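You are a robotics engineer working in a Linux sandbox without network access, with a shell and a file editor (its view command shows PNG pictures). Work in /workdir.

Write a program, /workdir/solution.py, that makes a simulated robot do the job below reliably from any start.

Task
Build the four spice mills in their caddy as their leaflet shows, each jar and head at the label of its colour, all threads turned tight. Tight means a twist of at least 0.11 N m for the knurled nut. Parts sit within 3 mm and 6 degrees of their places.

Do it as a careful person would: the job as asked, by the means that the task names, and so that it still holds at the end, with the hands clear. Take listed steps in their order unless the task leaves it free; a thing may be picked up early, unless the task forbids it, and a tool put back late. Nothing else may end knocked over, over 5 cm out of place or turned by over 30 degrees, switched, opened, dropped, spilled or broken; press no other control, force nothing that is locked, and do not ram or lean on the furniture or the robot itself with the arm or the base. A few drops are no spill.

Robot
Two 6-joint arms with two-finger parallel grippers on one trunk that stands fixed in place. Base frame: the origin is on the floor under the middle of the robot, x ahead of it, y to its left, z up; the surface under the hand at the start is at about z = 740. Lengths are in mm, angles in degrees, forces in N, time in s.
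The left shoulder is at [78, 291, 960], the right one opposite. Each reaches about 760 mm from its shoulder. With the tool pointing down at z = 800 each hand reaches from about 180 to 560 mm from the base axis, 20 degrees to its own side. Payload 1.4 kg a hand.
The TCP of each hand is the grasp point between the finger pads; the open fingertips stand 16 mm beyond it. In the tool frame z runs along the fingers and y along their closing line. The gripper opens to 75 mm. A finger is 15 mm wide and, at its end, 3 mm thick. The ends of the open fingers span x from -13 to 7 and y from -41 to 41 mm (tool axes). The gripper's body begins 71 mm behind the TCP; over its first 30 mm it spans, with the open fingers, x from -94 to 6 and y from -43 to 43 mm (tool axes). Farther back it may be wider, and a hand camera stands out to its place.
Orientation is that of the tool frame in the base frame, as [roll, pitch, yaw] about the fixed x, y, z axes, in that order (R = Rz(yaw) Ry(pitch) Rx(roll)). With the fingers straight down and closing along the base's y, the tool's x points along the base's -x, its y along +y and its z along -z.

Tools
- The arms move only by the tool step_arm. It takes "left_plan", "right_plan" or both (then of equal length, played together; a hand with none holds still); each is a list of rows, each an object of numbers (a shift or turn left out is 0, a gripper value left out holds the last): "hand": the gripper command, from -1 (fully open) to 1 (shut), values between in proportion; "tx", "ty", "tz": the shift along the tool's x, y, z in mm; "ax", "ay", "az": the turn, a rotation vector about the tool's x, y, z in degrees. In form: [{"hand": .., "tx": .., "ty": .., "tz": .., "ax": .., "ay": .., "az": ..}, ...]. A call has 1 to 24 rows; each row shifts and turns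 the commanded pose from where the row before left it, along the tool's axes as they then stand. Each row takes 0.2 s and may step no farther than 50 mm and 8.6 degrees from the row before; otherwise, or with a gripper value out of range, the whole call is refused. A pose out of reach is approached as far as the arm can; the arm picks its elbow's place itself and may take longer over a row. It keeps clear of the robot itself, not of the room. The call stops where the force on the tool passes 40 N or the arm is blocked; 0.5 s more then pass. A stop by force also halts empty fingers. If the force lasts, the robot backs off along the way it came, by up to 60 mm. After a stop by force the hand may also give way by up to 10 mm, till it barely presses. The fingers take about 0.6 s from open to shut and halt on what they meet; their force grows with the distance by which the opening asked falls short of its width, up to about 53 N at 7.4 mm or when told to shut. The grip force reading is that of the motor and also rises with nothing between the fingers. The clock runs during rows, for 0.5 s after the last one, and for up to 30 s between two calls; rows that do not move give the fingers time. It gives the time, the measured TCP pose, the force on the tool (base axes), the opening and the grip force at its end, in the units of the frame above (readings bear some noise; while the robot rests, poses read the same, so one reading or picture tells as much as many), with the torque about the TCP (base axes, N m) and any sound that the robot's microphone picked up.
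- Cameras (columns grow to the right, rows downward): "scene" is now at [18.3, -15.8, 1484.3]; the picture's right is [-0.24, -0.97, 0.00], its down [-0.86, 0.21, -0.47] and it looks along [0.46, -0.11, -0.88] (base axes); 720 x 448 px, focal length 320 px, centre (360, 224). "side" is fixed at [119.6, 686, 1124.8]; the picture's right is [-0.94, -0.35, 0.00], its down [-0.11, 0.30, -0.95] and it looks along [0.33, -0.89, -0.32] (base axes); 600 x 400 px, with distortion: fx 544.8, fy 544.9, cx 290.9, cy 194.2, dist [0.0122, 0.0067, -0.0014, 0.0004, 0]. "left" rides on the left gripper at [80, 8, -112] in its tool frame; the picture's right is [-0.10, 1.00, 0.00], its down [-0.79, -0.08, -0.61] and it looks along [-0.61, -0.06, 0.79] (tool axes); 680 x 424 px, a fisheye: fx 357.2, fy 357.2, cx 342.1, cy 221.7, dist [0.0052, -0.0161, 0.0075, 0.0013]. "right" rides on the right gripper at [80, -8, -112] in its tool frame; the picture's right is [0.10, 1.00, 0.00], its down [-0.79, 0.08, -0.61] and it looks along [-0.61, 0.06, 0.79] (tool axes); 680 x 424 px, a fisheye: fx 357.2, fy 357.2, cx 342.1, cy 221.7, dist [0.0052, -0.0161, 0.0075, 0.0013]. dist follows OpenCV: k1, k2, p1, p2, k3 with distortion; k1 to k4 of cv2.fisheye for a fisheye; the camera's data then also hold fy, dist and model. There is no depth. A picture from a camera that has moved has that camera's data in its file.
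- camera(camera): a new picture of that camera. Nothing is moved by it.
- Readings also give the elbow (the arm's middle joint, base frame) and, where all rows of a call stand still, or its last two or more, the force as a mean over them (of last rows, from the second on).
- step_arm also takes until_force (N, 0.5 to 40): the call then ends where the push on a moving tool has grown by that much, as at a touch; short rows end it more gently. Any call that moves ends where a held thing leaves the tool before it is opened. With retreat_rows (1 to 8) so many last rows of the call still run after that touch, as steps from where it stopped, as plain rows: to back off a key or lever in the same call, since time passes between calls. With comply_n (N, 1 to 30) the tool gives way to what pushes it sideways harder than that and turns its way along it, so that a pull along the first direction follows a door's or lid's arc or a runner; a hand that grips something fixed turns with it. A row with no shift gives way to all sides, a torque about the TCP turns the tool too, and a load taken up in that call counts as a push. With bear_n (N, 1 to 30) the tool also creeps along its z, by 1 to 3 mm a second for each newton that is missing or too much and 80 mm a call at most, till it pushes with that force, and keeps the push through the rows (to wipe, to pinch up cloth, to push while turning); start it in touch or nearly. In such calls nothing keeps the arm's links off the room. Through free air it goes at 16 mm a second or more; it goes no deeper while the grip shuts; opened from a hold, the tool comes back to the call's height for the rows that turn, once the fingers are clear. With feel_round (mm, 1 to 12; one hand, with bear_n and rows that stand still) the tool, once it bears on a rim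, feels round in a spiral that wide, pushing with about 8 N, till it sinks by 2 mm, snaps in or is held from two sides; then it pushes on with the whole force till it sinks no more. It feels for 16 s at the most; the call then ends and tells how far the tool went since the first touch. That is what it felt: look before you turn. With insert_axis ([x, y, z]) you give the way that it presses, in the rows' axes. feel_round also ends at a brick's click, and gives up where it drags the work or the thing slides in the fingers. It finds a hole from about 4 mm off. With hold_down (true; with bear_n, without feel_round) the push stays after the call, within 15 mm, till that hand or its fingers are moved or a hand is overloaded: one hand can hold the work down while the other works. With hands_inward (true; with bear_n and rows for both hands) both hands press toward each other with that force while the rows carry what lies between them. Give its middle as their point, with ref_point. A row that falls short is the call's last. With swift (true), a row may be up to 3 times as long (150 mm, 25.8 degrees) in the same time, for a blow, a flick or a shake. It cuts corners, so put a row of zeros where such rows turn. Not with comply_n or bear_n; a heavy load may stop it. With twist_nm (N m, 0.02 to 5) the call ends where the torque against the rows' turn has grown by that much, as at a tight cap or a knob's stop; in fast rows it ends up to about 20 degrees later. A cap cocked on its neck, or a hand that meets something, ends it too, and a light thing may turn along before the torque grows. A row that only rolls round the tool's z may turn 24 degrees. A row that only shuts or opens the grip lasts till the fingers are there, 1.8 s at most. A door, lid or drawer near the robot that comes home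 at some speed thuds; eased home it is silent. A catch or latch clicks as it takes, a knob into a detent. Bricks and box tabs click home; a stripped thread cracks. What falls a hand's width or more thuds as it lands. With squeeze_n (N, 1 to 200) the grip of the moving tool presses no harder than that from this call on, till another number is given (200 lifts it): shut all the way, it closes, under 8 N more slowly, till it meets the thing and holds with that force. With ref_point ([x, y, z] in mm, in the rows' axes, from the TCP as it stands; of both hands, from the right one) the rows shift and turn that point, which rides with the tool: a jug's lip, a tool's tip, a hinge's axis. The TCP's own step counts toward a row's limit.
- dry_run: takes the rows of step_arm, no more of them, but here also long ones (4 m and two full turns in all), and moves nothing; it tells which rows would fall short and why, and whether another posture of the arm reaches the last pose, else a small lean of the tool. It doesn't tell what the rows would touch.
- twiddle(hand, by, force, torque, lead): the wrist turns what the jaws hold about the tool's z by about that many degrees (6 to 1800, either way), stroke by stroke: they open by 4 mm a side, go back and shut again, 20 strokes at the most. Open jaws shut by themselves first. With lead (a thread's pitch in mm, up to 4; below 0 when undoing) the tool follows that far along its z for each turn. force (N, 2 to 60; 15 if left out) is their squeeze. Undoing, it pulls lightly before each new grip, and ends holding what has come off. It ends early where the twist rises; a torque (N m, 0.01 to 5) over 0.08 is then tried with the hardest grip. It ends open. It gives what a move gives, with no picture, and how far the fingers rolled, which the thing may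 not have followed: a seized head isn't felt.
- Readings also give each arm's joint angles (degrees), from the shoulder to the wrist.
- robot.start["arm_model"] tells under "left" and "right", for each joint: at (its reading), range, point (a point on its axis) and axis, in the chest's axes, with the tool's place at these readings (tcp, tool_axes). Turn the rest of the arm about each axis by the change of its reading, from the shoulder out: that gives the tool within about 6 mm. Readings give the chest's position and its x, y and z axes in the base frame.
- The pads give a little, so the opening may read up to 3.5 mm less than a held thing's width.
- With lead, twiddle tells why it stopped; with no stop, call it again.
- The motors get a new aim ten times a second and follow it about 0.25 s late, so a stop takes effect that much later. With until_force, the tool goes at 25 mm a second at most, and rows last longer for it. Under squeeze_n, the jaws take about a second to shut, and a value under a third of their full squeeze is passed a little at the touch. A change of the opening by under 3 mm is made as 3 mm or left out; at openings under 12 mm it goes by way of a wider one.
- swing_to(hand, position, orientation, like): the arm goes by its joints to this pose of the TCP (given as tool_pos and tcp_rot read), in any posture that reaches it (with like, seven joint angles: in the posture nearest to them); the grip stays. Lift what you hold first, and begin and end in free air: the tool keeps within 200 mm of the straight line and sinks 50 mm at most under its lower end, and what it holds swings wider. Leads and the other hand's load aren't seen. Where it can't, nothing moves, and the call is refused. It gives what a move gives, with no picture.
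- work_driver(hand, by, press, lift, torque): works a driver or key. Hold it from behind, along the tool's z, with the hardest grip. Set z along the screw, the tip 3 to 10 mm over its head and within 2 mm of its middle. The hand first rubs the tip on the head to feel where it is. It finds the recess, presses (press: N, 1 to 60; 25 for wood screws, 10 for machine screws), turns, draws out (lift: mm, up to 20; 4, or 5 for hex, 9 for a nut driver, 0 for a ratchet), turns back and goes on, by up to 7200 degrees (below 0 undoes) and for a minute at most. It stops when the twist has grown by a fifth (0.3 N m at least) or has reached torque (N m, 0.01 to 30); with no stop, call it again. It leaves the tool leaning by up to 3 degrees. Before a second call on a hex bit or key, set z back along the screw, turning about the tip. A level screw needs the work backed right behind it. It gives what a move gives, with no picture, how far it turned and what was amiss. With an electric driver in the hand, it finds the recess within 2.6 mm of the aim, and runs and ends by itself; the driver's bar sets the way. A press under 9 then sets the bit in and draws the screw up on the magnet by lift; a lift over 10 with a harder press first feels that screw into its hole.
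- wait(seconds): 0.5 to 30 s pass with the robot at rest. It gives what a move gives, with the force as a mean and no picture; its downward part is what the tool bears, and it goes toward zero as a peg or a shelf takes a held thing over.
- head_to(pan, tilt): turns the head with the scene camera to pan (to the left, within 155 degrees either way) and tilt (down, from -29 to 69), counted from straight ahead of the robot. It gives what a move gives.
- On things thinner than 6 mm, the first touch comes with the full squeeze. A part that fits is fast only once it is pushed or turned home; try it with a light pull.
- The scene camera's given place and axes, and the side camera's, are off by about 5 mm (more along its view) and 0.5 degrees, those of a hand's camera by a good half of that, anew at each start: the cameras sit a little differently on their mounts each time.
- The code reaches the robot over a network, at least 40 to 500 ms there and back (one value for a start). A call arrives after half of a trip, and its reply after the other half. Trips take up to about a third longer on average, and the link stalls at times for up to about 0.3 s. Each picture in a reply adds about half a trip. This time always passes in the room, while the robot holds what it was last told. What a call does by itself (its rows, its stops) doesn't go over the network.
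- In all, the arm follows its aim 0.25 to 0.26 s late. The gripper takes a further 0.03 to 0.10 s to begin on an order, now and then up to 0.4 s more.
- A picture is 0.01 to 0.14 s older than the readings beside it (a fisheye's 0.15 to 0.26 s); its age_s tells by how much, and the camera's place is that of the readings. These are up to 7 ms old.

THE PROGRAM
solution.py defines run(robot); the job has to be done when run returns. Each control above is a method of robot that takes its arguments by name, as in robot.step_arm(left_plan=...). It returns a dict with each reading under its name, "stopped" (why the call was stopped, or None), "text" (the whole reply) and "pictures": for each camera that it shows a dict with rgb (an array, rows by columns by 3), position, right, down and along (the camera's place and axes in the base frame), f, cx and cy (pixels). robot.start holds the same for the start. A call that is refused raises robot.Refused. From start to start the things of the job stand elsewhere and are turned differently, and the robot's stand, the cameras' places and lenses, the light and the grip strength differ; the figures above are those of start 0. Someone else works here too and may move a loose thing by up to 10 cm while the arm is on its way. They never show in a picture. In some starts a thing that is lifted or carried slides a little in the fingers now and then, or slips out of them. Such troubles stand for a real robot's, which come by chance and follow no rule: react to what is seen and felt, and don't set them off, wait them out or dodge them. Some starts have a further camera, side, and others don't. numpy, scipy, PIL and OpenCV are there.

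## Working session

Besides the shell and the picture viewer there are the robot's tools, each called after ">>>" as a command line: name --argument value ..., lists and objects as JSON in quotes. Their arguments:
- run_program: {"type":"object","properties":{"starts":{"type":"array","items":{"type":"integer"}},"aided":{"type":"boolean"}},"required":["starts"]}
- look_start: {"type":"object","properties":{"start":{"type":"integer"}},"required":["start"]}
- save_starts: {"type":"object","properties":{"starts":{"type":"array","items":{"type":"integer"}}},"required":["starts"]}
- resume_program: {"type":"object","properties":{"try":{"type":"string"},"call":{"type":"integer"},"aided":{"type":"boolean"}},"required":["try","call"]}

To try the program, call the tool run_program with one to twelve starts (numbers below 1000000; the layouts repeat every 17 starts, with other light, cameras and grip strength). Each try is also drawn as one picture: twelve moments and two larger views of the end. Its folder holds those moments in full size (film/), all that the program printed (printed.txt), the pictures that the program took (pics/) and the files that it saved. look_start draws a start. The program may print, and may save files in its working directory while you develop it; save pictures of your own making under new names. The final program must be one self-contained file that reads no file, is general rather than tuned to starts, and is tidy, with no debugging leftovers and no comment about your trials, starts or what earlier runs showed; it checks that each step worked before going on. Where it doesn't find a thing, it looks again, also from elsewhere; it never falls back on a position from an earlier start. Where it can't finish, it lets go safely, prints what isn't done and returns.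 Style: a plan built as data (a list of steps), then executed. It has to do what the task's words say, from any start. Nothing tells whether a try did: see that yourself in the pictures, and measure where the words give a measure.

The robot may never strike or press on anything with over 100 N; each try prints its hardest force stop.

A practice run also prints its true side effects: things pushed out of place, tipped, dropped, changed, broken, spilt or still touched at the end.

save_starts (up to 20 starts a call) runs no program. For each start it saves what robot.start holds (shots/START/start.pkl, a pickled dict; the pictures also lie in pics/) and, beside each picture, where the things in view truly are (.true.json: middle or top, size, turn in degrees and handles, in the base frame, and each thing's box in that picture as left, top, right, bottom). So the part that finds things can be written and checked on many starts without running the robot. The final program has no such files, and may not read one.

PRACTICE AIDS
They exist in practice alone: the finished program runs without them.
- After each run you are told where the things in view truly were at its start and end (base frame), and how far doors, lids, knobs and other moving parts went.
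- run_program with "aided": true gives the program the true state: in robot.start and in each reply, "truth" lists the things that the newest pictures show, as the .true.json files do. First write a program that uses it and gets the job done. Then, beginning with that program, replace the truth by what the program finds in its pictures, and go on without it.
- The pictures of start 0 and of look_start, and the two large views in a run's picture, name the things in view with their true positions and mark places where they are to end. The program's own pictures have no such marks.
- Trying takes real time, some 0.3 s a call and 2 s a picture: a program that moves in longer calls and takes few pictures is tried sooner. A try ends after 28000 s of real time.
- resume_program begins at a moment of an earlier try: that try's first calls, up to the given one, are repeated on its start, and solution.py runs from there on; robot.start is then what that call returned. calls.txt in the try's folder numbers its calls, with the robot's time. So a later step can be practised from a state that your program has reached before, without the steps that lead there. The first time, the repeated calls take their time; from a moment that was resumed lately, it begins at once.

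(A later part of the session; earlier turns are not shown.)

```bash
cd /workdir && cat src/50_room.py src/55_plan.py
```

```text
# ---------------------------------------------------------------- keeping clear

def hand_balls(width):
    """Centres (tool frame) and radii of balls that stand for the hand, its wrist and its camera."""
    slices = [(16.5, -11, 3), (4, -17, 7), (-12, -28, 11), (-30, -42, 18), (-50, -64, 26), (-62, -90, 27)]
    balls = [(x, side * (width / 2 + y), z, 0) for z, back, thickness in slices
             for x in np.linspace(back, 6, 3) for y in (0, thickness) for side in (1, -1)]
    balls += [(x, y, -68, 2) for x in np.linspace(-92, 4, 5) for y in np.linspace(-40, 40, 5)]
    balls += [(-44, 0, -110, 42), (-44, 0, -166, 48), (15, 0, -122, 12), (45, 0, -122, 12), (84, 0, -118, 24)]
    return np.array(balls, float)


class Room:
    """What stands on and round the table, and the grips that have failed there in the present step."""

    CELL = 5.0
    # Seen from the caddy: the work area, and the place and heading of what bounds it behind, left and right.
    BAY = (-240, 235, -430, 470)
    WALLS = [(255, -70, 0), (760, 500, 90), (680, -640, -90)]

    def __init__(self):
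        self.things = [Thing("bench", (15, 0, 872))]
        self.area, self.free, self.failed = AREA, None, []

    def furnish(self, caddy, points):
        """Take in the caddy, its leaflet and the bay round them."""
        walls = [Thing("wall", caddy.place + caddy.axes @ [x, y, 0], caddy.axes @ about_z(yaw * DEG)) for x, y, yaw in self.WALLS]
        self.things += [caddy, *find_leaflet(points, caddy), *walls]
        self.area = np.repeat(caddy.place[:2], 2) + self.BAY

    def without(self, *things):
        return [thing for thing in self.things if thing not in things]

    def parts(self, kind):
        return [thing for thing in self.things if thing.kind == kind]

    def map_table(self, views):
        """Note how far each spot of the table lies from anything that is not bare table or a known thing."""
        cells = level_cells(self.area, self.CELL, TABLE)
        apart = np.min([thing.distance(cells + 5 * UP) for thing in self.things if thing.kind in TOPS], 0)
        votes, count = 0, 0
        for view in views:
            pixels = view.project(cells)
            seen = view.shows(pixels)
            logs = np.log(sample(cv2.blur(view.rgb, (3, 3)), pixels) + 8.0)
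            tint, bare = logs[..., 2] - logs[..., 0], seen & (apart > 8) & (apart < 20)
            if bare.sum() > 30:
                usual = np.median(tint[bare])
                votes, count = votes + (seen & (np.abs(tint - usual) < max(0.5 * abs(usual), 0.08))), count + seen
        known = np.min([thing.distance(cells + 5 * UP) for thing in self.things], 0) < 12
        self.free = ndimage.distance_transform_edt((votes > 0.35 * count) | known) * self.CELL

    def bare_round(self, points):
        cells = (points[..., :2] - self.area[::2]) / self.CELL
        return ndimage.map_coordinates(self.free, np.moveaxis(cells, -1, 0), order=1, mode="nearest")

    def gap(self, tcp, rot, balls, things=None):
        """The least room (mm) that balls in the tool's frame have, at each of several poses; exact up to 30 mm."""
        points = tcp[..., None, :] + balls[:, :3] @ np.swapaxes(rot, -1, -2)
        x, y, z = np.moveaxis(points, -1, 0).astype(np.float32, order="C")
        room, reach = z - TABLE + 4, (balls[:, 3] + 30).astype(np.float32)
        extent = (np.linalg.norm(balls[:, :3], axis=1) + reach).max()
        for thing in self.things if things is None else things:
            if thing.kind in TOPS:
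                (a, b, c), size = thing.place.tolist(), reach + 30
                near = (np.abs(x - a) < size) & (np.abs(y - b) < size) & (z < c + SOLIDS[thing.kind][-1][5] + reach)
            else:
                near = thing.distance(tcp) < extent
            if near.any():
                room[near] = np.minimum(room[near], thing.distance(points[near]))
        return (room - balls[:, 3]).min(-1)

    def hand_gap(self, arm, tcp, rot, balls, things=None):
        """The least room that an arm's knuckle and the balls of its hand have."""
        knuckle = self.gap(arm.chain.knuckle(tcp, rot), rot, np.array([[0, 0, 0, 36.0]]), things)
        return np.minimum(knuckle, self.gap(tcp, rot, balls, things))

    def crowding(self, tcp, rot, balls):
        """How far (mm) low parts of the hand come into the unknown things on the table."""
        points = tcp[..., None, :] + balls[:, :3] @ np.swapaxes(rot, -1, -2)
        depth = np.minimum(TABLE + 30 - points[..., 2], 8 - self.bare_round(points)) + balls[:, 3]
        return np.clip(depth.max(-1), 0, 10)


def find_leaflet(points, caddy):
    """The leaning plane of features behind the caddy."""
    local = (points - caddy.place) @ caddy.axes
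    local = local[(np.abs(local - [170, 0, 180]) < [140, 280, 130]).all(1)]
    terms, weights = np.c_[np.ones(len(local)), local[:, 1:]], np.ones(len(local))
    if len(local) < 100:
        return []
    for scale in (30, 10, 5, 3, 2, 2):
        plane = np.linalg.lstsq(terms * weights[:, None], local[:, 0] * weights, rcond=None)[0]
        weights = 1 / (1 + ((local[:, 0] - terms @ plane) / scale) ** 2)
    middles = span(100, 1)
    middle = middles[(np.clip(206 - np.abs(local[:, 1] - middles[:, None]), 0, 8) @ weights).argmax()]
    normal = unit(np.r_[1, -plane[1:]])
    level = unit(np.cross(UP, normal))
    foot = caddy.place + caddy.axes @ [plane[0] + plane[1] * middle, middle, 0]
    return [Thing("leaflet", foot, caddy.axes @ np.array([normal, level, np.cross(normal, level)]).T)]


# ---------------------------------------------------------------- choosing grips

PAD = np.array([-1.0, 0.0, 11.0])
# The height of the fingertips over a thing's foot, its width there, the opening, the squeeze and its mass (kg).
Hold = namedtuple("Hold", "height width opening squeeze mass")
GRIPS = {"jar": Hold(49, 44.7, 68, 30, 0.2), "ring": Hold(8, 29.4, 46, 15, 0.01), "cone": Hold(17.5, 14.3, 32, 25, 0.01),
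         "head": Hold(10, 44.7, 62, 18, 0.03), "nut": Hold(2.5, 21.2, 38, 30, 0.01)}
HOPELESS = 100.0
LEANS = np.arange(-15, 56, 5) * DEG
HEADINGS = span(135, 7.5) * DEG
RISES = np.array([0, 15, 30, 45, 65, 85, 105, 125, 150.0])


def grip_pose(kind, foot, rot):
    """Where the TCP stands when the tool, with these axes, holds a standing thing."""
    lowest = np.maximum(-(rot @ ([4.5, 0, 16] - PAD))[..., 2], -(rot @ ([-10, 0, 16] - PAD))[..., 2])
    return foot + (GRIPS[kind].height + lowest)[..., None] * UP - rot @ PAD


def lane(tcp, rot, rise):
    """The way out of a working pose: straight up at first, then also back along the tool."""
    rise = np.asarray(rise)[..., None]
    return tcp + np.minimum(rise, 45) * UP + np.maximum(rise - 45, 0) * unit(UP - rot[..., 2])


def posture_cost(arm, q):
    low, high = arm.chain.limits.T + arm.offsets
    tight = np.minimum(np.minimum(q - low, high - q).min(-1), (q[..., 2] - arm.offsets[2] - STRAIGHT - 12 * DEG) / 2) / DEG
    return np.maximum(12 - tight, 0) / 8 + ((q[..., 4] / DEG - 90) / 45) ** 2 + (q[..., 5] / DEG / 90) ** 2


class Grip:
    """A way for an arm to hold a standing thing: the tool's axes, the length of its lane, and how far it can turn there."""

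    def __init__(self, arm, lean, rot, opening, rise, arc, cost):
        self.arm, self.lean, self.rot, self.opening = arm, lean, rot, opening
        self.rise, self.arc, self.cost = rise, arc, cost

    def pose(self, thing, rise=0.0):
        return lane(grip_pose(thing.kind, thing.place, self.rot), self.rot, rise), self.rot


def free_arcs(room, arm, nut, rot, others):
    """For each lean and heading, how far the tool can turn clockwise about a nut."""
    free = True
    for rise in (-4, 14):
        tcp = grip_pose("nut", nut.place + rise * UP, rot)
        free &= arm.serves(tcp, rot) & (room.hand_gap(arm, tcp, rot, hand_balls(GRIPS["nut"].opening), others) > 6)
    free = free.reshape(len(LEANS), -1)
    arcs = np.zeros(free.shape)
    for k in range(1, len(HEADINGS)):
        arcs[:, k] = (arcs[:, k - 1] + HEADINGS[k] - HEADINGS[k - 1]) * (free[:, k] & free[:, k - 1])
    return np.minimum(arcs, 180 * DEG).ravel()


def grips_at(room, arm, thing, beside, opening):
    """The usable grips on a thing, among the things beside it; its supports may be touched."""
    headings = thing.yaw + span(180, 90) * DEG if thing.kind == "jar" else HEADINGS
    leans, headings = lattice(LEANS, headings).T
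    rot = attitude(headings, leans)
    others = [other for other in beside if other not in thing.supports]
    screwed = thing.kind == "nut" and bool(thing.supports)
    arcs = free_arcs(room, arm, thing, rot, others) if screwed else np.full(len(rot), np.pi)
    tcp = lane(grip_pose(thing.kind, thing.place, rot)[:, None], rot[:, None], RISES)
    reached = arm.serves(tcp, np.broadcast_to(rot[:, None], tcp.shape + (3,)))
    kept = reached[:, :4].all(1) & (arcs > 50 * DEG)
    if not kept.any():
        return []
    leans, arcs, rot, tcp, reached = leans[kept], arcs[kept], rot[kept][:, None], tcp[kept], reached[kept]
    sideways = np.abs(wrap(headings[kept] - thing.yaw)) > 45 * DEG
    balls = hand_balls(opening)
    carried = thing.place + tcp - tcp[:, :1], thing.axes, np.pad(thing.hull(), ((0, 0), (0, 1)))
    gap = room.hand_gap(arm, tcp, rot, balls, others)
    gap[:, 1:] = np.minimum(gap, room.gap(*carried, others))[:, 1:]
    spare = np.minimum(room.hand_gap(arm, tcp, rot, balls, [*beside, thing]), room.gap(*carried, beside))
    least = np.minimum.accumulate(gap, 1)
    usable = np.cumprod(reached, 1) * (least > -4) * (spare > 8) * (RISES >= 45)
    cramped = np.maximum(20 - spare, 0) / 4 + np.maximum(10 - least, 0) / 3 + np.maximum(3 - least, 0)
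    end = np.where(usable, cramped, np.inf).argmin(1)
    cost = (posture_cost(arm, arm.chain.solve(tcp[:, 0], rot[:, 0])) + (1 + screwed) * ((leans / DEG - 10) / 25) ** 2
            + cramped[np.arange(len(end)), end] + room.crowding(tcp[:, 0], rot[:, 0], balls) / 3 + (np.pi - arcs) / (35 * DEG)
            + 5 * (sideways & (thing.kind == "jar") & bool(thing.supports)) + (GRIPS[thing.kind].opening - opening) / 6)
    for failed in room.failed:
        cost += 2 * (failed.arm is arm) * (np.linalg.norm(turn_of(rot[:, 0] @ failed.rot.T), axis=1) < 25 * DEG)
    return [Grip(arm, leans[k], rot[k, 0], opening, RISES[end[k]], arcs[k], cost[k]) for k in np.flatnonzero(usable.any(1))]


def grips_on(room, arms, thing, beside):
    """The best grip on a thing for each arm and lean; where room is short, also with the fingers less wide."""
    best = {}
    for opening in (GRIPS[thing.kind].opening, GRIPS[thing.kind].width + 11):
        if least_cost(best) > 6:
            for grip in [grip for arm in arms.values() for grip in grips_at(room, arm, thing, beside, opening)]:
                key = grip.arm.side, grip.lean
                best[key] = min(grip, best.get(key, grip), key=lambda grip: grip.cost)
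    return best


def least_cost(grips):
    return min((grip.cost for grip in grips.values()), default=HOPELESS)


def best_pair(takes, gives):
    """The cost and the two grips of the cheapest pair that has arm and lean in common."""
    pairs = [(takes[key].cost + gives[key].cost, takes[key], gives[key]) for key in takes if key in gives]
    return min(pairs, key=lambda pair: pair[0], default=(HOPELESS, None, None))


def free_spots(room, beside, radius, count=14):
    """Bare spots of the table, spread out, those near both arms first."""
    cells = level_cells(room.area, 10.0, TABLE).reshape(-1, 3)
    space = np.min([other.distance(cells + 5 * UP) for other in beside] + [room.bare_round(cells)], 0) - radius
    merit = np.hypot(cells[:, 0] - 330, cells[:, 1] + 50) - 4 * np.minimum(space, 40)
    spots = []
    for k in np.argsort(merit):
        if space[k] > 15 and len(spots) < count and all(np.linalg.norm(cells[k] - spot) > 55 for spot in spots):
            spots.append(cells[k])
    return spots


def stops_for(room, arms, thing, beside):
    """The thing as it would stand on each bare spot, with the grips on it there."""
    for spot in free_spots(room, beside, np.linalg.norm(thing.hull()[:, :2], axis=1).max()):
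        for yaw in span(30, 30) * DEG if thing.kind == "jar" else [0.0]:
            stop = Thing(thing.kind, spot, about_z(yaw))
            yield stop, grips_on(room, arms, stop, beside)


def plan_carry(room, arms, thing, goal):
    """The next leg on a thing's way to its goal: a grip to take it, a grip to give it and where it then stands.

    Where no one grip serves both ends well, the leg ends on a bare spot of the table.
    """
    beside = room.without(thing)
    takes, gives = grips_on(room, arms, thing, beside), grips_on(room, arms, goal, beside)
    legs = [(*best_pair(takes, gives), goal)]
    if legs[0][0] > least_cost(takes) + least_cost(gives) + 4:
        for stop, there in stops_for(room, arms, thing, beside):
            (first, take, put), (second, retake, _) = best_pair(takes, there), best_pair(there, gives)
            if take and retake:
                legs.append((3 + first + second - 0.5 * (put.cost + retake.cost), take, put, stop))
    _, take, give, end = min(legs, key=lambda leg: leg[0])
    if take is None:
        raise Trouble(f"no arm can {'bring' if takes else 'take'} the {thing}")
    return take, give, end
```

```bash
cd /workdir && cat src/60_job.py; cat dev/lg.sh; ls runs | tail -15
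```

```text
# ---------------------------------------------------------------- moving about and looking

# Poses for the first look round: TCP, heading, lean and sway.
SURVEY = {
    "right": [(290, -460, 950, -10, -6, 0), (400, -470, 920, 25, 25, 6), (430, -350, 900, -30, 38, -5), (330, -330, 900, 45, 0, 5),
              (400, -260, 900, -55, 5, 0), (260, -200, 970, -15, -10, -8), (430, -180, 920, 5, 22, 8), (380, -120, 910, 70, 10, -6),
              (400, -60, 930, -40, 8, 0), (440, -20, 950, 15, 38, -6), (290, -30, 940, 45, -2, 8), (370, 70, 940, 10, 20, 0)],
    "left": [(280, 260, 970, -20, -8, 0), (420, 280, 940, -45, 15, 6), (450, 220, 950, 5, 38, -6), (370, 170, 930, 40, 5, 6),
             (260, 130, 960, -10, -6, -8), (430, 110, 930, -10, 20, 0), (380, 60, 930, -85, 8, -6), (450, 20, 940, -30, 40, 8),
             (370, 10, 930, 15, 14, 0), (290, -30, 940, -55, 4, 6), (380, -110, 925, -20, 30, -6)]}
SURE = {"jar": 0.55, "head": 0.78, "ring": 0.78, "cone": 0.62, "nut": 0.66, "caddy": 0.8}
OVERHEAD = 134.0


class Hands:
    """Both arms in their room; one works while the other waits aside."""

    def __init__(self, robot):
        self.arms = {side: Arm(robot, side) for side in ("left", "right")}
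        self.room = Room()
        self.busy = None
        self.load = None

    def bulk(self, width):
        return hand_balls(width) if self.load is None else np.r_[hand_balls(width), self.load.balls()]

    def travel(self, arm, tcp, rot, width=None):
        """Go to a pose in free air, drawing up over all that stands on the table."""
        if self.busy is not arm:
            self.park()
            arm.anchor()
        self.busy = arm
        ends, balls = (arm.links(), arm.joints_for(tcp, rot)), np.r_[self.bulk(arm.width), hand_balls(width or arm.width)]

        def drawn_up(q, share):
            high = q.copy()
            high[1:4] = 3 * DEG, 95 * DEG, min(q[1:4].sum() - 98 * DEG, arm.ranges()[1][3] - 6 * DEG)
            return q + share * (high - q)

        def gaps(start, end, things=None):
            path = np.linspace(start, end, int(np.abs(end - start).max() / DEG / 2) + 2)
            return self.room.hand_gap(arm, *map(np.array, zip(*map(arm.chain.pose, path))), balls, things)

        shares = (0, 0.1, 0.2, 0.35, 0.5, 0.75, 1)
        leads = [{share: gaps(q, drawn_up(q, share)) for share in shares} for q in ends]
        ways = []
        for pair in sorted(itertools.product(shares, shares), key=sum):
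            vias = [drawn_up(q, share) for q, share in zip(ends, pair)]
            if gaps(*vias, []).min() < OVERHEAD and sum(pair) < 2:
                continue
            gap = np.r_[leads[0][pair[0]], gaps(*vias), leads[1][pair[1]][::-1]]
            steps = np.arange(len(gap))
            wanted = np.minimum(24, np.minimum(gap[0] + 1.5 * steps, gap[-1] + 1.5 * steps[::-1]) - 4)
            ways.append(((gap - wanted).min(), vias))
            DEV.setdefault('gaps', {})[ways[-1][0]] = gap  #DEV
            if ways[-1][0] > 0:
                break
        spare, vias = max(ways, key=lambda way: way[0])
        g = DEV.pop('gaps')[spare]; spare < 0 and note('TIGHT WAY', round(spare, 1), 'least', round(g.min(), 1), 'at', g.argmin(), 'of', len(g))  #DEV
        if spare < -14:
            raise Trouble(f"the {arm.side} arm has no free way")
        goals = [via for via, end in zip(vias, ends) if np.abs(via - end).max() > DEG]
        arm.sweep(*goals, ends[1], hand=None if width is None else 1 - width / 37.5)

    def park(self):
        if self.busy is not None:
            self.travel(self.busy, *self.busy.aside)
            self.busy = None

    def look_at(self, place, unlike=(), distance=230, arms=None):
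        """A new view of a place, from a clear line of sight and another side than some earlier views."""
        heading, lean, away = lattice(span(120, 15) * DEG, np.arange(-10, 51, 10) * DEG, distance + np.array([0, 50, 100, 160])).T
        rot = attitude(heading, lean)
        sight = rot @ [-np.sin(17 * DEG), 0, np.cos(17 * DEG)]
        eye = place - away[:, None] * sight
        tcp = eye - rot @ [80, 0, -112]
        probes = place - np.arange(20, 200, 12.0)[:, None, None] * sight
        blocking = [thing for thing in self.room.things if thing.distance(place) > 12 or thing.kind not in TOPS]
        cost = away / 100 + ((np.arccos(-sight[:, 2]) / DEG - 35) / 25) ** 2
        cost += np.clip(12 - np.min([thing.distance(probes).min(0) for thing in blocking], 0), 0, 20) / 5
        for view in unlike:
            cost += np.maximum(40 - np.arccos(np.clip(sight @ unit(place - view.place), -1, 1)) / DEG, 0) / 12
        choices = []
        for arm in arms or self.arms.values():
            q = arm.chain.solve(tcp, rot)
            free = arm.reaches(q) & (self.room.hand_gap(arm, tcp, rot, hand_balls(75)) > 28)
            total = np.where(free, cost + 0.5 * posture_cost(arm, q) + 1.0 * (arm is not self.busy), np.inf)
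            choices.append((total.min(), arm, total.argmin()))
        total, arm, k = min(choices, key=lambda choice: choice[0])
        if total == np.inf:
            return []
        self.travel(arm, tcp[k], rot[k], 75)
        return [arm.look()]

    def move_frame(self, rot, shift, views):
        """Turn and shift the frame in which the arms, some views and the things are told."""
        for arm in self.arms.values():
            arm.chain.tilt, arm.chain.shift = rot @ arm.chain.tilt, rot @ arm.chain.shift + shift
        for view in views:
            view.tcp, view.tool = rot @ view.tcp + shift, rot @ view.tool
            view.place, view.axes = rot @ view.place + shift, rot @ view.axes
        for thing in self.room.things[1:]:
            thing.place = rot @ thing.place + shift

    def look_round(self):
        views = []
        for arm in self.arms.values():
            arm.hold_still()
            arm.sweep(arm.chain.solve(*arm.aside))
        for side, poses in SURVEY.items():
            arm = self.arms[side]
            for *tcp, heading, lean, sway in poses:
                arm.sweep(arm.chain.solve(np.array(tcp, float), attitude(heading * DEG, lean * DEG) @ turn([sway * DEG, 0, 0])))
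                views.append(arm.look())
            arm.sweep(arm.chain.solve(*arm.aside))
        return views

    def take_stock(self, views, upward=0.0):
        """List the parts that the views show for sure; gives the doubtful ones that might make up the full count."""
        jars = self.room.parts("jar")
        self.room.things = [thing for thing in self.room.things if thing.kind not in TOPS]
        doubtful = []
        for kind in TOPS:
            found = candidates(kind, views, self.room.area, self.room.things, jars if kind == "jar" else (), upward=upward)
            sure = [thing for thing in found if thing.score > SURE[kind] and thing.seen > 1][:4]
            note(kind, [(t.place.round().tolist(), round(t.score, 2), t.seen) for t in found[:6]])  #DEV
            self.room.things += sure
            doubtful += [thing for thing in found if thing not in sure][:2 * (4 - len(sure))]
        return doubtful

    def search(self, thing):
        """Look for a loose part round its last place, then all over the table; gives the new views."""
        views, known = [], self.room.without(thing)
        front, back, right, left = self.room.area
        near = lattice(thing.place[0] + np.array([-40, 40]), thing.place[1] + np.array([-50, 50]), [TABLE])
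        for places in (near, lattice(np.linspace(front + 70, back - 90, 3), np.linspace(right + 60, left - 60, 6), [TABLE])):
            for place in places:
                views += self.look_at(place, nearby(views, place, 300), 280)
            for found in candidates(thing.kind, views, self.room.area, known, count=6)[:3]:
                views += self.look_at(found.place, nearby(views, found.place, 300))
                refine(found, nearby(views, found.place), hidden=covered_by(known))
                note('candidate', found, found.place, round(found.score, 2), found.seen)  #DEV
                snap(f'candidate {found.kind} {found.score:.2f}', views[-1], found)  #DEV
                if found.score > SURE[thing.kind] and found.seen > 1:
                    thing.place, thing.axes, thing.supports = found.place, found.axes, ()
                    self.room.things.append(thing)
                    return views
        raise Trouble(f"the {thing} cannot be found")

    def survey(self):
        """Calibrate the arms, level their frame on the table and find everything."""
        self.park()
        self.room, views = Room(), self.look_round()
        points = calibrate(self.arms, views)
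        self.caddy = find_caddy(views)
        if self.caddy.score < SURE["caddy"]:
            raise Trouble("the caddy was not found")
        self.room.furnish(self.caddy, points)
        self.move_frame(np.eye(3), (TABLE - self.caddy.place[2]) * UP, views)
        self.take_stock(views, upward=4)
        marks = np.array([thing.place for thing in self.room.things if thing.kind in ("caddy", "ring", "cone", "head")])
        middle = marks.mean(0)
        slope = np.linalg.lstsq(np.r_[marks[:, :2] - middle[:2], 100 * np.eye(2)], np.r_[marks[:, 2] - middle[2], 0, 0], rcond=None)[0]
        rot = turn([-slope[1], slope[0], 0])
        self.move_frame(rot, np.r_[middle[:2], TABLE] - rot @ middle, views)
        note('level', slope / DEG, middle, [round(t.place[2] - TABLE, 1) for t in self.room.things[1:]])  #DEV
        corners = [(-120, 330), (0, 330), (120, 290), (65, 100), (65, -100), (120, -290), (0, -330), (-120, -330)]
        for x, y in corners * 2:
            place = self.caddy.place + self.caddy.axes @ [x, y, 10]
            good = [view for view in nearby(views, place, 330) if view.shows(view.project(place[None]))[0]
                    and not covered_by(self.room.things)(view, place[None])[0]]
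            if len(good) < 3:
                views += self.look_at(place, good, 260)
        for _ in range(3):
            doubtful = self.take_stock(views)
            if not doubtful:
                break
            for thing in doubtful:
                views += self.look_at(thing.place, nearby(views, thing.place, 300))
        for kind in TOPS:
            while len(self.room.parts(kind)) < len(COLOURS):
                views += self.search(Thing(kind, self.caddy.place))
        refine(self.caddy, nearby(views, self.caddy.place), 1, 1, hidden=covered_by(self.room.without(self.caddy)))
        self.room.map_table(views)
        self.name_things(views)

    def name_things(self, views):
        patch = lattice(span(1, 0.5), span(1, 0.5))
        spots = {"head": circle(10, 30, 12)[0],
                 "jar": np.concatenate([np.c_[np.full(25, 22.5), patch * [15, 7] + [0, 40.5]] @ axes for axes in QUARTERS])}
        for kind, points in spots.items():
            things = self.room.parts(kind)
            hidden = covered_by(self.room.things)
            seen = [colour_at(thing.place + points @ thing.axes.T, nearby(views, thing.place), hidden) for thing in things]
            for thing, colour in zip(things, name_colours(seen)):
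                thing.colour = colour
            note(kind, seen, [t.colour for t in things])  #DEV
        labels = [self.caddy.place + np.c_[patch * [6, 28] + [LABELS, y], np.full(25, FLOOR)] @ self.caddy.axes.T for y in POCKETS]
        seen = [colour_at(points, nearby(views, self.caddy.place), covered_by(self.room.things)) for points in labels]
        self.pockets = dict(zip(name_colours(seen), POCKETS))
        note('pockets', seen, self.pockets)  #DEV
#!/bin/bash
# lg.sh RUN first last : log lines between two calls
awk -v a=$2 -v b=$3 '{n=substr($1,2,length($1)-2)+0; if(n>=a&&n<=b)print}' /workdir/runs/$1/log.txt | grep -v "neighbours" | cut -c1-${4:-170}
022_start26
023_start21
024_start21
025_start27
025_start28
025_start29
025_start31
025_start32
025_start33
025_start36
025_start38
025_start39
025_start40
025_start41
025_start43
```

```bash
cd /workdir && grep -h -n "TROUBLE\|ANCHOR\|GAVE" runs/025_start*/log.txt /dev/null | cut -c1-140 | head -5; for d in runs/025_start*; do echo == $d; grep "TROUBLE\|ANCHOR\|GAVE\|DONE" $d/log.txt | cut -c1-130; done
```

```text
591:[938] TROUBLE the right arm was stopped: stopped in row 5 (right hand): the held thing left the tool; the commanded pose is now the meas
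603:[955] TROUBLE the nut is not where it was
863:[1502] TROUBLE the right arm was stopped: stopped in row 5 (right hand): the held thing left the tool; the commanded pose is now the mea
507:[737] TROUBLE the right arm was stopped: stopped in row 6 (right hand): the held thing left the tool; the commanded pose is now the meas
725:[1145] TROUBLE the right arm was stopped: stopped in row 5 (right hand): the held thing left the tool; the commanded pose is now the mea
== runs/025_start27
[938] TROUBLE the right arm was stopped: stopped in row 5 (right hand): the held thing left the tool; the commanded pose is now th
[955] TROUBLE the nut is not where it was
[1502] TROUBLE the right arm was stopped: stopped in row 5 (right hand): the held thing left the tool; the commanded pose is now t
[1520] DONE robot time 3060.8 real 4899
== runs/025_start28
[737] TROUBLE the right arm was stopped: stopped in row 6 (right hand): the held thing left the tool; the commanded pose is now th
[1145] TROUBLE the right arm was stopped: stopped in row 5 (right hand): the held thing left the tool; the commanded pose is now t
[1410] DONE robot time 2272.6 real 4680
== runs/025_start29
[1029] TROUBLE the fingers do not get down to the nut
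[1172] DONE robot time 2344.8 real 4266
== runs/025_start31
[227] TROUBLE the caddy is out of sight
[280] TROUBLE the right arm was stopped: right hand out of reach, approached as far as the arm can
[303] TROUBLE the right arm was stopped: right hand out of reach, approached as far as the arm can
[324] TROUBLE the right arm was stopped: right hand out of reach, approached as far as the arm can
[345] TROUBLE the right arm was stopped: right hand out of reach, approached as far as the arm can
[366] TROUBLE the right arm was stopped: right hand out of reach, approached as far as the arm can
[391] TROUBLE the right arm was stopped: right hand out of reach, approached as far as the arm can
[391] GAVE UP the right arm was stopped: right hand out of reach, approached as far as the arm can
== runs/025_start32
[387] TROUBLE the cone is not where it was
[626] TROUBLE the right arm was stopped: stopped in row 8 (right hand): the held thing left the tool; the commanded pose is now th
[1228] TROUBLE the right arm was stopped: stopped in row 7 (right hand): the held thing left the tool; the commanded pose is now t
[1366] TROUBLE the right arm was stopped: stopped in row 2 (right hand): the held thing left the tool; the commanded pose is now t
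[1651] TROUBLE the left arm was stopped: stopped in row 7 (left hand): the held thing left the tool; the commanded pose is now the
[1674] DONE robot time 3242.0 real 5269
== runs/025_start33
[1104] TROUBLE the right arm was stopped: right hand out of reach, approached as far as the arm can
[1185] TROUBLE the nut cannot be found
[1267] TROUBLE the nut cannot be found
[1353] TROUBLE the nut cannot be found
[1431] TROUBLE the nut cannot be found
[1515] TROUBLE the nut cannot be found
[1595] TROUBLE the nut cannot be found
[1595] GAVE UP the nut cannot be found
== runs/025_start36
[118] TROUBLE the right arm was stopped: stopped in row 5 (right hand): the held thing left the tool; the commanded pose is now th
[210] TROUBLE the right arm was stopped: stopped in row 6 (right hand): the held thing left the tool; the commanded pose is now th
[426] TROUBLE the cone is not where it was
[916] TROUBLE the left arm was stopped: stopped in row 9 (left hand): the held thing left the tool; the commanded pose is now the 
[1282] DONE robot time 2269.3 real 4434
== runs/025_start38
[57] TROUBLE the left arm was stopped: left hand out of reach, approached as far as the arm can
[116] TROUBLE the left arm was stopped: left hand out of reach, approached as far as the arm can
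[800] TROUBLE the right arm was stopped: stopped in row 7 (right hand): the arm was blocked; the commanded pose is now the measure
[806] TROUBLE the right arm was stopped: stopped in row 5 (right hand): the arm was blocked (forearm on something outside); the co
[1310] DONE robot time 2569.6 real 4274
== runs/025_start39
[1181] DONE robot time 2639.2 real 4474
== runs/025_start40
[57] TROUBLE the left arm was stopped: left hand out of reach, approached as far as the arm can
[387] TROUBLE the cone is not where it was
[1219] DONE robot time 2224.7 real 4400
== runs/025_start41
[90] TROUBLE the right arm was stopped: stopped in row 6 (right hand): the held thing left the tool; the commanded pose is now the
[266] TROUBLE the caddy is out of sight
[291] TROUBLE the right arm was stopped: stopped in row 8 (right hand): the held thing left the tool; the commanded pose is now th
[372] TROUBLE the black jar cannot be found
[452] TROUBLE the black jar cannot be found
[532] TROUBLE the black jar cannot be found
[612] TROUBLE the black jar cannot be found
[693] TROUBLE the black jar cannot be found
[693] GAVE UP the black jar cannot be found
== runs/025_start43
[87] TROUBLE the right arm was stopped: right hand out of reach, approached as far as the arm can
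[447] TROUBLE the cone is not where it was
[581] TROUBLE the right arm was stopped: stopped in row 6 (right hand): the held thing left the tool; the commanded pose is now th
[1304] DONE robot time 2638.0 real 4402
```

```bash
cd /workdir && dev/lg.sh 025_start31 195 330 260 | grep -v "^\[[0-9]*\] \(lower\|seated\)" | cut -c1-330; sed -n 275,282p runs/025_start31/calls.txt | cut -c1-300
```

```text
[196] load jar [ 0.09  0.02 -0.01] [-0.02  0.07  0.  ] 1.37 44.7
[196] spot caddy [-0.41  0.26  0.04] 0.0 2.0
[204] load jar [0.02 0.03 0.  ] [-0.01  0.03  0.  ] 1.41 44.7
[204] spot caddy [ 0.71  0.39 -0.45] 0.0 2.0
[211] spot caddy [-0.27 -0.36  0.04] 0.0 1.93
[211] seating red jar [ 0.42  0.27 -1.84] height -1.84 slant 0.5 score 1.3
[213] STEP 7 ('clear_way',) robot time 374.4 real 593
[213] STEP 8 ('mount', 'jar', 4) robot time 374.4 real 596
[213] CARRY black jar [648.5  213.75 740.  ] to black left lean 45 [(-57, 85.0, 2.9), (0, 85.0, 2.7)] 180 
[213] TIGHT WAY -1.7 least 21.9 at 3 of 80
[216] spot black jar [-5.49  0.55  1.44] -1.0 1.0
[218] spot black jar [0.81 1.86 0.03] -0.3 1.25
[220] spot black jar [ 0.72 -0.01 -0.5 ] -0.4 1.38
[221] take miss [-0.38 -0.64 -0.79 -0.08  0.33 -0.06] F[ 0.  -0.1  2.1] Mz0.03 w67.7 g0.1 
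[222] shut F[-3.   0.1  2.7] Mz0.05 w44.7 g26.4 
[224] lifted [38.59  0.   50.73] F[ 1.  -0.8 -2.9] Mz0.04 w44.7 g26.2 
[224] TIGHT WAY -2.5 least 21.5 at 95 of 98
[227] load jar [-2.1  -0.02  0.94] [ 0.01 -2.33  0.  ] 1.37 44.7
[227] spot caddy [ 0. -0. -0.] 0.0 0.0
[227] TROUBLE the caddy is out of sight
[230] load jar [ 0.35  0.03 -0.29] [ 0.03 -0.21  0.  ] 1.5 44.7
[232] load jar [-0.04  0.   -0.01] [0.01 0.05 0.  ] 1.63 44.7
[234] load jar [ 0.11  0.03 -0.13] [-0.01 -0.01  0.  ] 1.47 44.7
[242] CARRY black jar [347.  135.5 740. ] to black right lean 15 [(60, 65.0, 0.0), (0, 65.0, 0.8)] 180 
[247] spot black jar [ 2.59 -2.1  -0.  ] -0.4 1.13
[249] spot black jar [-0.5   0.83 -0.07] -0.1 1.14
[251] spot black jar [-0.41 -0.49  0.67] 0.0 1.23
[255] take miss [ 0.09 -0.42 -0.96 -0.39  0.12  0.25] F[ 2.2  3.7 -1.2] Mz0.02 w67.7 g0.0 
[256] shut F[ 1.   0.7 -0.1] Mz0.06 w44.7 g26.5 
[258] lifted [18.51  0.   67.44] F[ 0.5 -0.1 -3.5] Mz0.03 w44.7 g26.3 
[258] TIGHT WAY -2.3 least 21.7 at 59 of 63
[261] load jar [0.01 0.06 0.59] [ 0.14 -0.24  0.  ] 1.19 44.7
[261] spot caddy [ 2.32 -1.85 -0.14] -0.2 1.81
[264] load jar [-0.03 -0.01  0.04] [ 0.03 -0.04  0.  ] 1.12 44.7
[264] spot caddy [0.15 0.17 0.05] -0.0 1.97
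[266] load jar [0.03 0.05 0.06] [-0.06  0.04 -0.  ] 1.11 44.7
[266] spot caddy [ 0.05 -0.06 -0.09] -0.0 1.97
[272] load jar [-0.01  0.05 -0.01] [-0.06  0.   -0.  ] 1.1 44.7
[272] spot caddy [ 0.02 -0.16 -0.36] 0.0 1.99
[279] STOP time: 564.2
[280] TROUBLE the right arm was stopped: right hand out of reach, approached as far as the arm can
[294] candidate jar [343.5 185.5 740. ] 0.36 2
[296] candidate jar [413.5 184.  740. ] 0.26 3
[299] candidate jar [ 469.5  -355.25  740.  ] 0.21 2
[302] STOP time: 608.9
[303] TROUBLE the right arm was stopped: right hand out of reach, approached as far as the arm can
[315] candidate jar [413.5  183.75 740.  ] 0.36 2
[317] candidate jar [343.5 185.5 740. ] 0.33 3
[320] candidate jar [ 470.   -356.75  740.  ] 0.23 2
[323] STOP time: 649.0
[324] TROUBLE the right arm was stopped: right hand out of reach, approached as far as the arm can
275 556.4 s step_arm
276 559.2 s step_arm
277 561.0 s step_arm
278 562.8 s step_arm
279 564.2 s step_arm
280 565.0 s swing_to
281 566.2 s step_arm
282 568.4 s step_arm
```

```bash
cd /workdir && cat dev/sn.py dev/sm.py dev/s1.py dev/t2.py; cat src/40_shapes.py
```

```text
import sys,glob,cv2,numpy as np
run=sys.argv[1]; lo=int(sys.argv[2]) if len(sys.argv)>2 else 0; hi=int(sys.argv[3]) if len(sys.argv)>3 else 99999; key=sys.argv[4] if len(sys.argv)>4 else ''
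F=[f for f in sorted(glob.glob(f'/workdir/runs/{run}/snaps/*.png')) if lo<=int(f.split('/')[-1][:4])<=hi and key in f.split('/')[-1]][:20]
I=[cv2.imread(f) for f in F]; n=4 if len(I)<=16 else 5
while len(I)%n: I.append(I[0]*0)
cv2.imwrite('/workdir/v/a.png',np.vstack([np.hstack(I[k:k+n]) for k in range(0,len(I),n)]))
# sm.py RUN start:call ... : last snap at or before each call
import sys,glob,cv2,numpy as np
I=[]
for a in sys.argv[2:]:
    s,c=a.split(':'); F=[f for f in sorted(glob.glob(f'/workdir/runs/{sys.argv[1]}_start{s}/snaps/*.png')) if int(f.split('/')[-1][:4])<=int(c)]
    im=cv2.imread(F[-1]); cv2.putText(im,s,(3,325),0,.5,(0,255,0)); I.append(im)
n=min(4,len(I))
while len(I)%n: I.append(I[0]*0)
cv2.imwrite('/workdir/v/a.png',np.vstack([np.hstack(I[k:k+n]) for k in range(0,len(I),n)]))
from lib import *
def state(run,k=-1):
    f=sorted(glob.glob(f'/workdir/runs/{run}/state_*.pkl'))[k]; return thaw(open(f,'rb').read())
def views(run): return [mkview(d) for d in thaw(open(f'/workdir/runs/{run}/views.pkl','rb').read())]
if __name__=='__main__':
  for run in sorted(glob.glob('/workdir/runs/011_start*')):
    run=run.split('/')[-1]; n=int(run.split('start')[1])
    if not glob.glob(f'/workdir/runs/{run}/state_*.pkl'): continue
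    j=state(run); T=truth(n); A=[];B=[];bad=[];dy=[]
    for t in j.room.things:
        c=[u for u in T if u['name'].endswith(t.kind)]
        if not c: continue
        u=min(c,key=lambda u:np.hypot(*(t.place[:2]-u['centre'][:2]))); A.append(t.place[:2]); B.append(u['centre'][:2])
        name={'sea':'blue','pink':'red','pepper':'black','dill':'green'}.get(u['name'].split()[0],u['name'].split()[0])
        if t.colour and name!=t.colour: bad.append(u['name'])
        if t.kind=='jar': dy.append(wrap(t.yaw/DEG-u['yaw'],90))
    A=np.array(A);B=np.array(B); M,_=cv2.estimateAffinePartial2D(A,B,ransacReprojThreshold=4); e=np.linalg.norm(A@M[:,:2].T+M[:,2]-B,axis=1)
    print(n,len(A),'err',e.mean().round(2),e.max().round(1),'scale',np.hypot(*M[0,:2]).round(4),'yaw',np.array(dy)+np.degrees(M[1,0]),bad,list(j.pockets),'min score',{k:round(min(t.score for t in j.room.things if t.kind==k),2) for k in TOPS})
from lib import *
run,side=sys.argv[1:3]; lo,hi=map(int,sys.argv[3:5])
T=pickle.load(open(f'/workdir/runs/{run}/trace.pkl','rb'))
for t in T:
    if t[0]==side and lo<=t[1]<=hi: print(t[1],len(t[6]),'q',np.degrees(t[4]).round(),'dq',np.degrees(t[4]-t[2]).round(1),'lag',np.degrees(t[5]-t[4]).round(1),'used',np.degrees(t[8]).round(1),int(t[9]))


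# ---------------------------------------------------------------- outlines

def circle(radius, height, count=48):
    angle = (np.arange(count) + 0.5) * 2 * np.pi / count
    outward = np.stack([np.cos(angle), np.sin(angle), 0 * angle], -1)
    return radius * outward + height * UP, outward


def rim(radius, height, facing=0, count=48, slope=0.0):
    """A level circle: all of it, or the part of a wall's foot that faces the eye; the wall is outer (1) or inner (-1)."""
    points, outward = circle(radius, height, count)

    def edge(eye):
        seen = (unit(eye - points) * (facing * outward + slope * UP)).sum(1) > (0.12 if facing else -1)
        return points[seen], np.cross(UP, outward)[seen]
    return edge


def flanks(foot, top, count=8):
    """The two side contours of a cone from foot to top, each given as radius and height."""
    share = (np.arange(count)[:, None] + 0.5) / count
    radius, height = ((1 - share) * foot + share * top).T
    slope = (top[0] - foot[0]) / (top[1] - foot[1])

    def edge(eye):
        cosine = (foot[0] + slope * (eye[2] - foot[1])) / (np.hypot(eye[0], eye[1]) + 1e-9)
        if abs(cosine) > 0.9:
            return np.zeros((2, 0, 3))
        angle = np.arctan2(eye[1], eye[0]) + np.repeat([1, -1], count) * np.arccos(cosine)
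        outward = np.stack([np.cos(angle), np.sin(angle), 0 * angle], -1)
        return np.tile(radius, 2)[:, None] * outward + np.tile(height, 2)[:, None] * UP, unit(slope * outward + UP)
    return edge


def line(start, end, normal=UP, count=8):
    """A straight edge of a face; it shows where the face does."""
    start, end = np.array(start, float), np.array(end, float)
    points = start + (np.arange(count)[:, None] + 0.5) / count * (end - start)

    def edge(eye):
        seen = unit(eye - points) @ normal > 0.15
        return points[seen], np.tile(unit(end - start), (seen.sum(), 1))
    return edge


def shifted(edge, shift):
    def moved(eye):
        points, tangents = edge(eye - shift)
        return points + shift, tangents
    return moved


def outline(edges, eye):
    points, tangents = zip(*(edge(eye) for edge in edges))
    return np.concatenate(points), np.concatenate(tangents)


def edge_field(rgb, blur=0.8, reach=2.5, floor=0.035):
    """Strength and doubled direction of the edges at each pixel, freed of their contrast."""
    image = cv2.GaussianBlur(np.sqrt(rgb.astype(np.float32) + 4), (0, 0), blur)
    across, down = (cv2.Scharr(image, -1, *order, scale=1 / 32) for order in ((1, 0), (0, 1)))
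    level = cv2.GaussianBlur((across ** 2 + down ** 2).sum(2), (0, 0), reach) + 3 * floor ** 2
    return np.dstack([(across ** 2 - down ** 2).sum(2), 2 * (across * down).sum(2)]) / level[..., None]


def sample(image, pixels):
    pixels = pixels.astype(np.float32)
    return cv2.remap(image, pixels[..., 0], pixels[..., 1], cv2.INTER_LINEAR)


class Match:
    """How well a thing's outline lies on the edges of some views, for poses near a given one."""

    def __init__(self, edges, views, place, axes=np.eye(3), hidden=None):
        self.terms, self.count = [], 0
        for view in views:
            points, tangents = outline(edges, (view.place - place) @ axes)
            if not len(points):
                continue
            world = place + points @ axes.T
            pixels = view.project(world)
            along = view.project(world + 0.1 * tangents @ axes.T) - pixels
            seen = view.shows(pixels) & (np.linalg.norm(along, axis=1) > 0.01)
            if hidden is not None:
                seen &= ~hidden(view, world)
            if seen.sum() > min(0.25 * len(points), 30):
                x, y = unit(along[seen]).T
                self.terms.append((view, points[seen], np.stack([y * y - x * x, -2 * x * y], -1)))
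                self.count += seen.sum()

    def each(self, places, axes):
        """Support of each point in each view, for a list of poses."""
        for view, points, direction in self.terms:
            world = places[:, None] + points @ np.swapaxes(axes, -1, -2)
            yield np.maximum((sample(view.edges(), view.project(world)) * direction).sum(-1), -0.3)

    def __call__(self, places, axes):
        return sum((support.sum(1) for support in self.each(places, axes)), np.zeros(len(places))) / max(self.count, 1)
```

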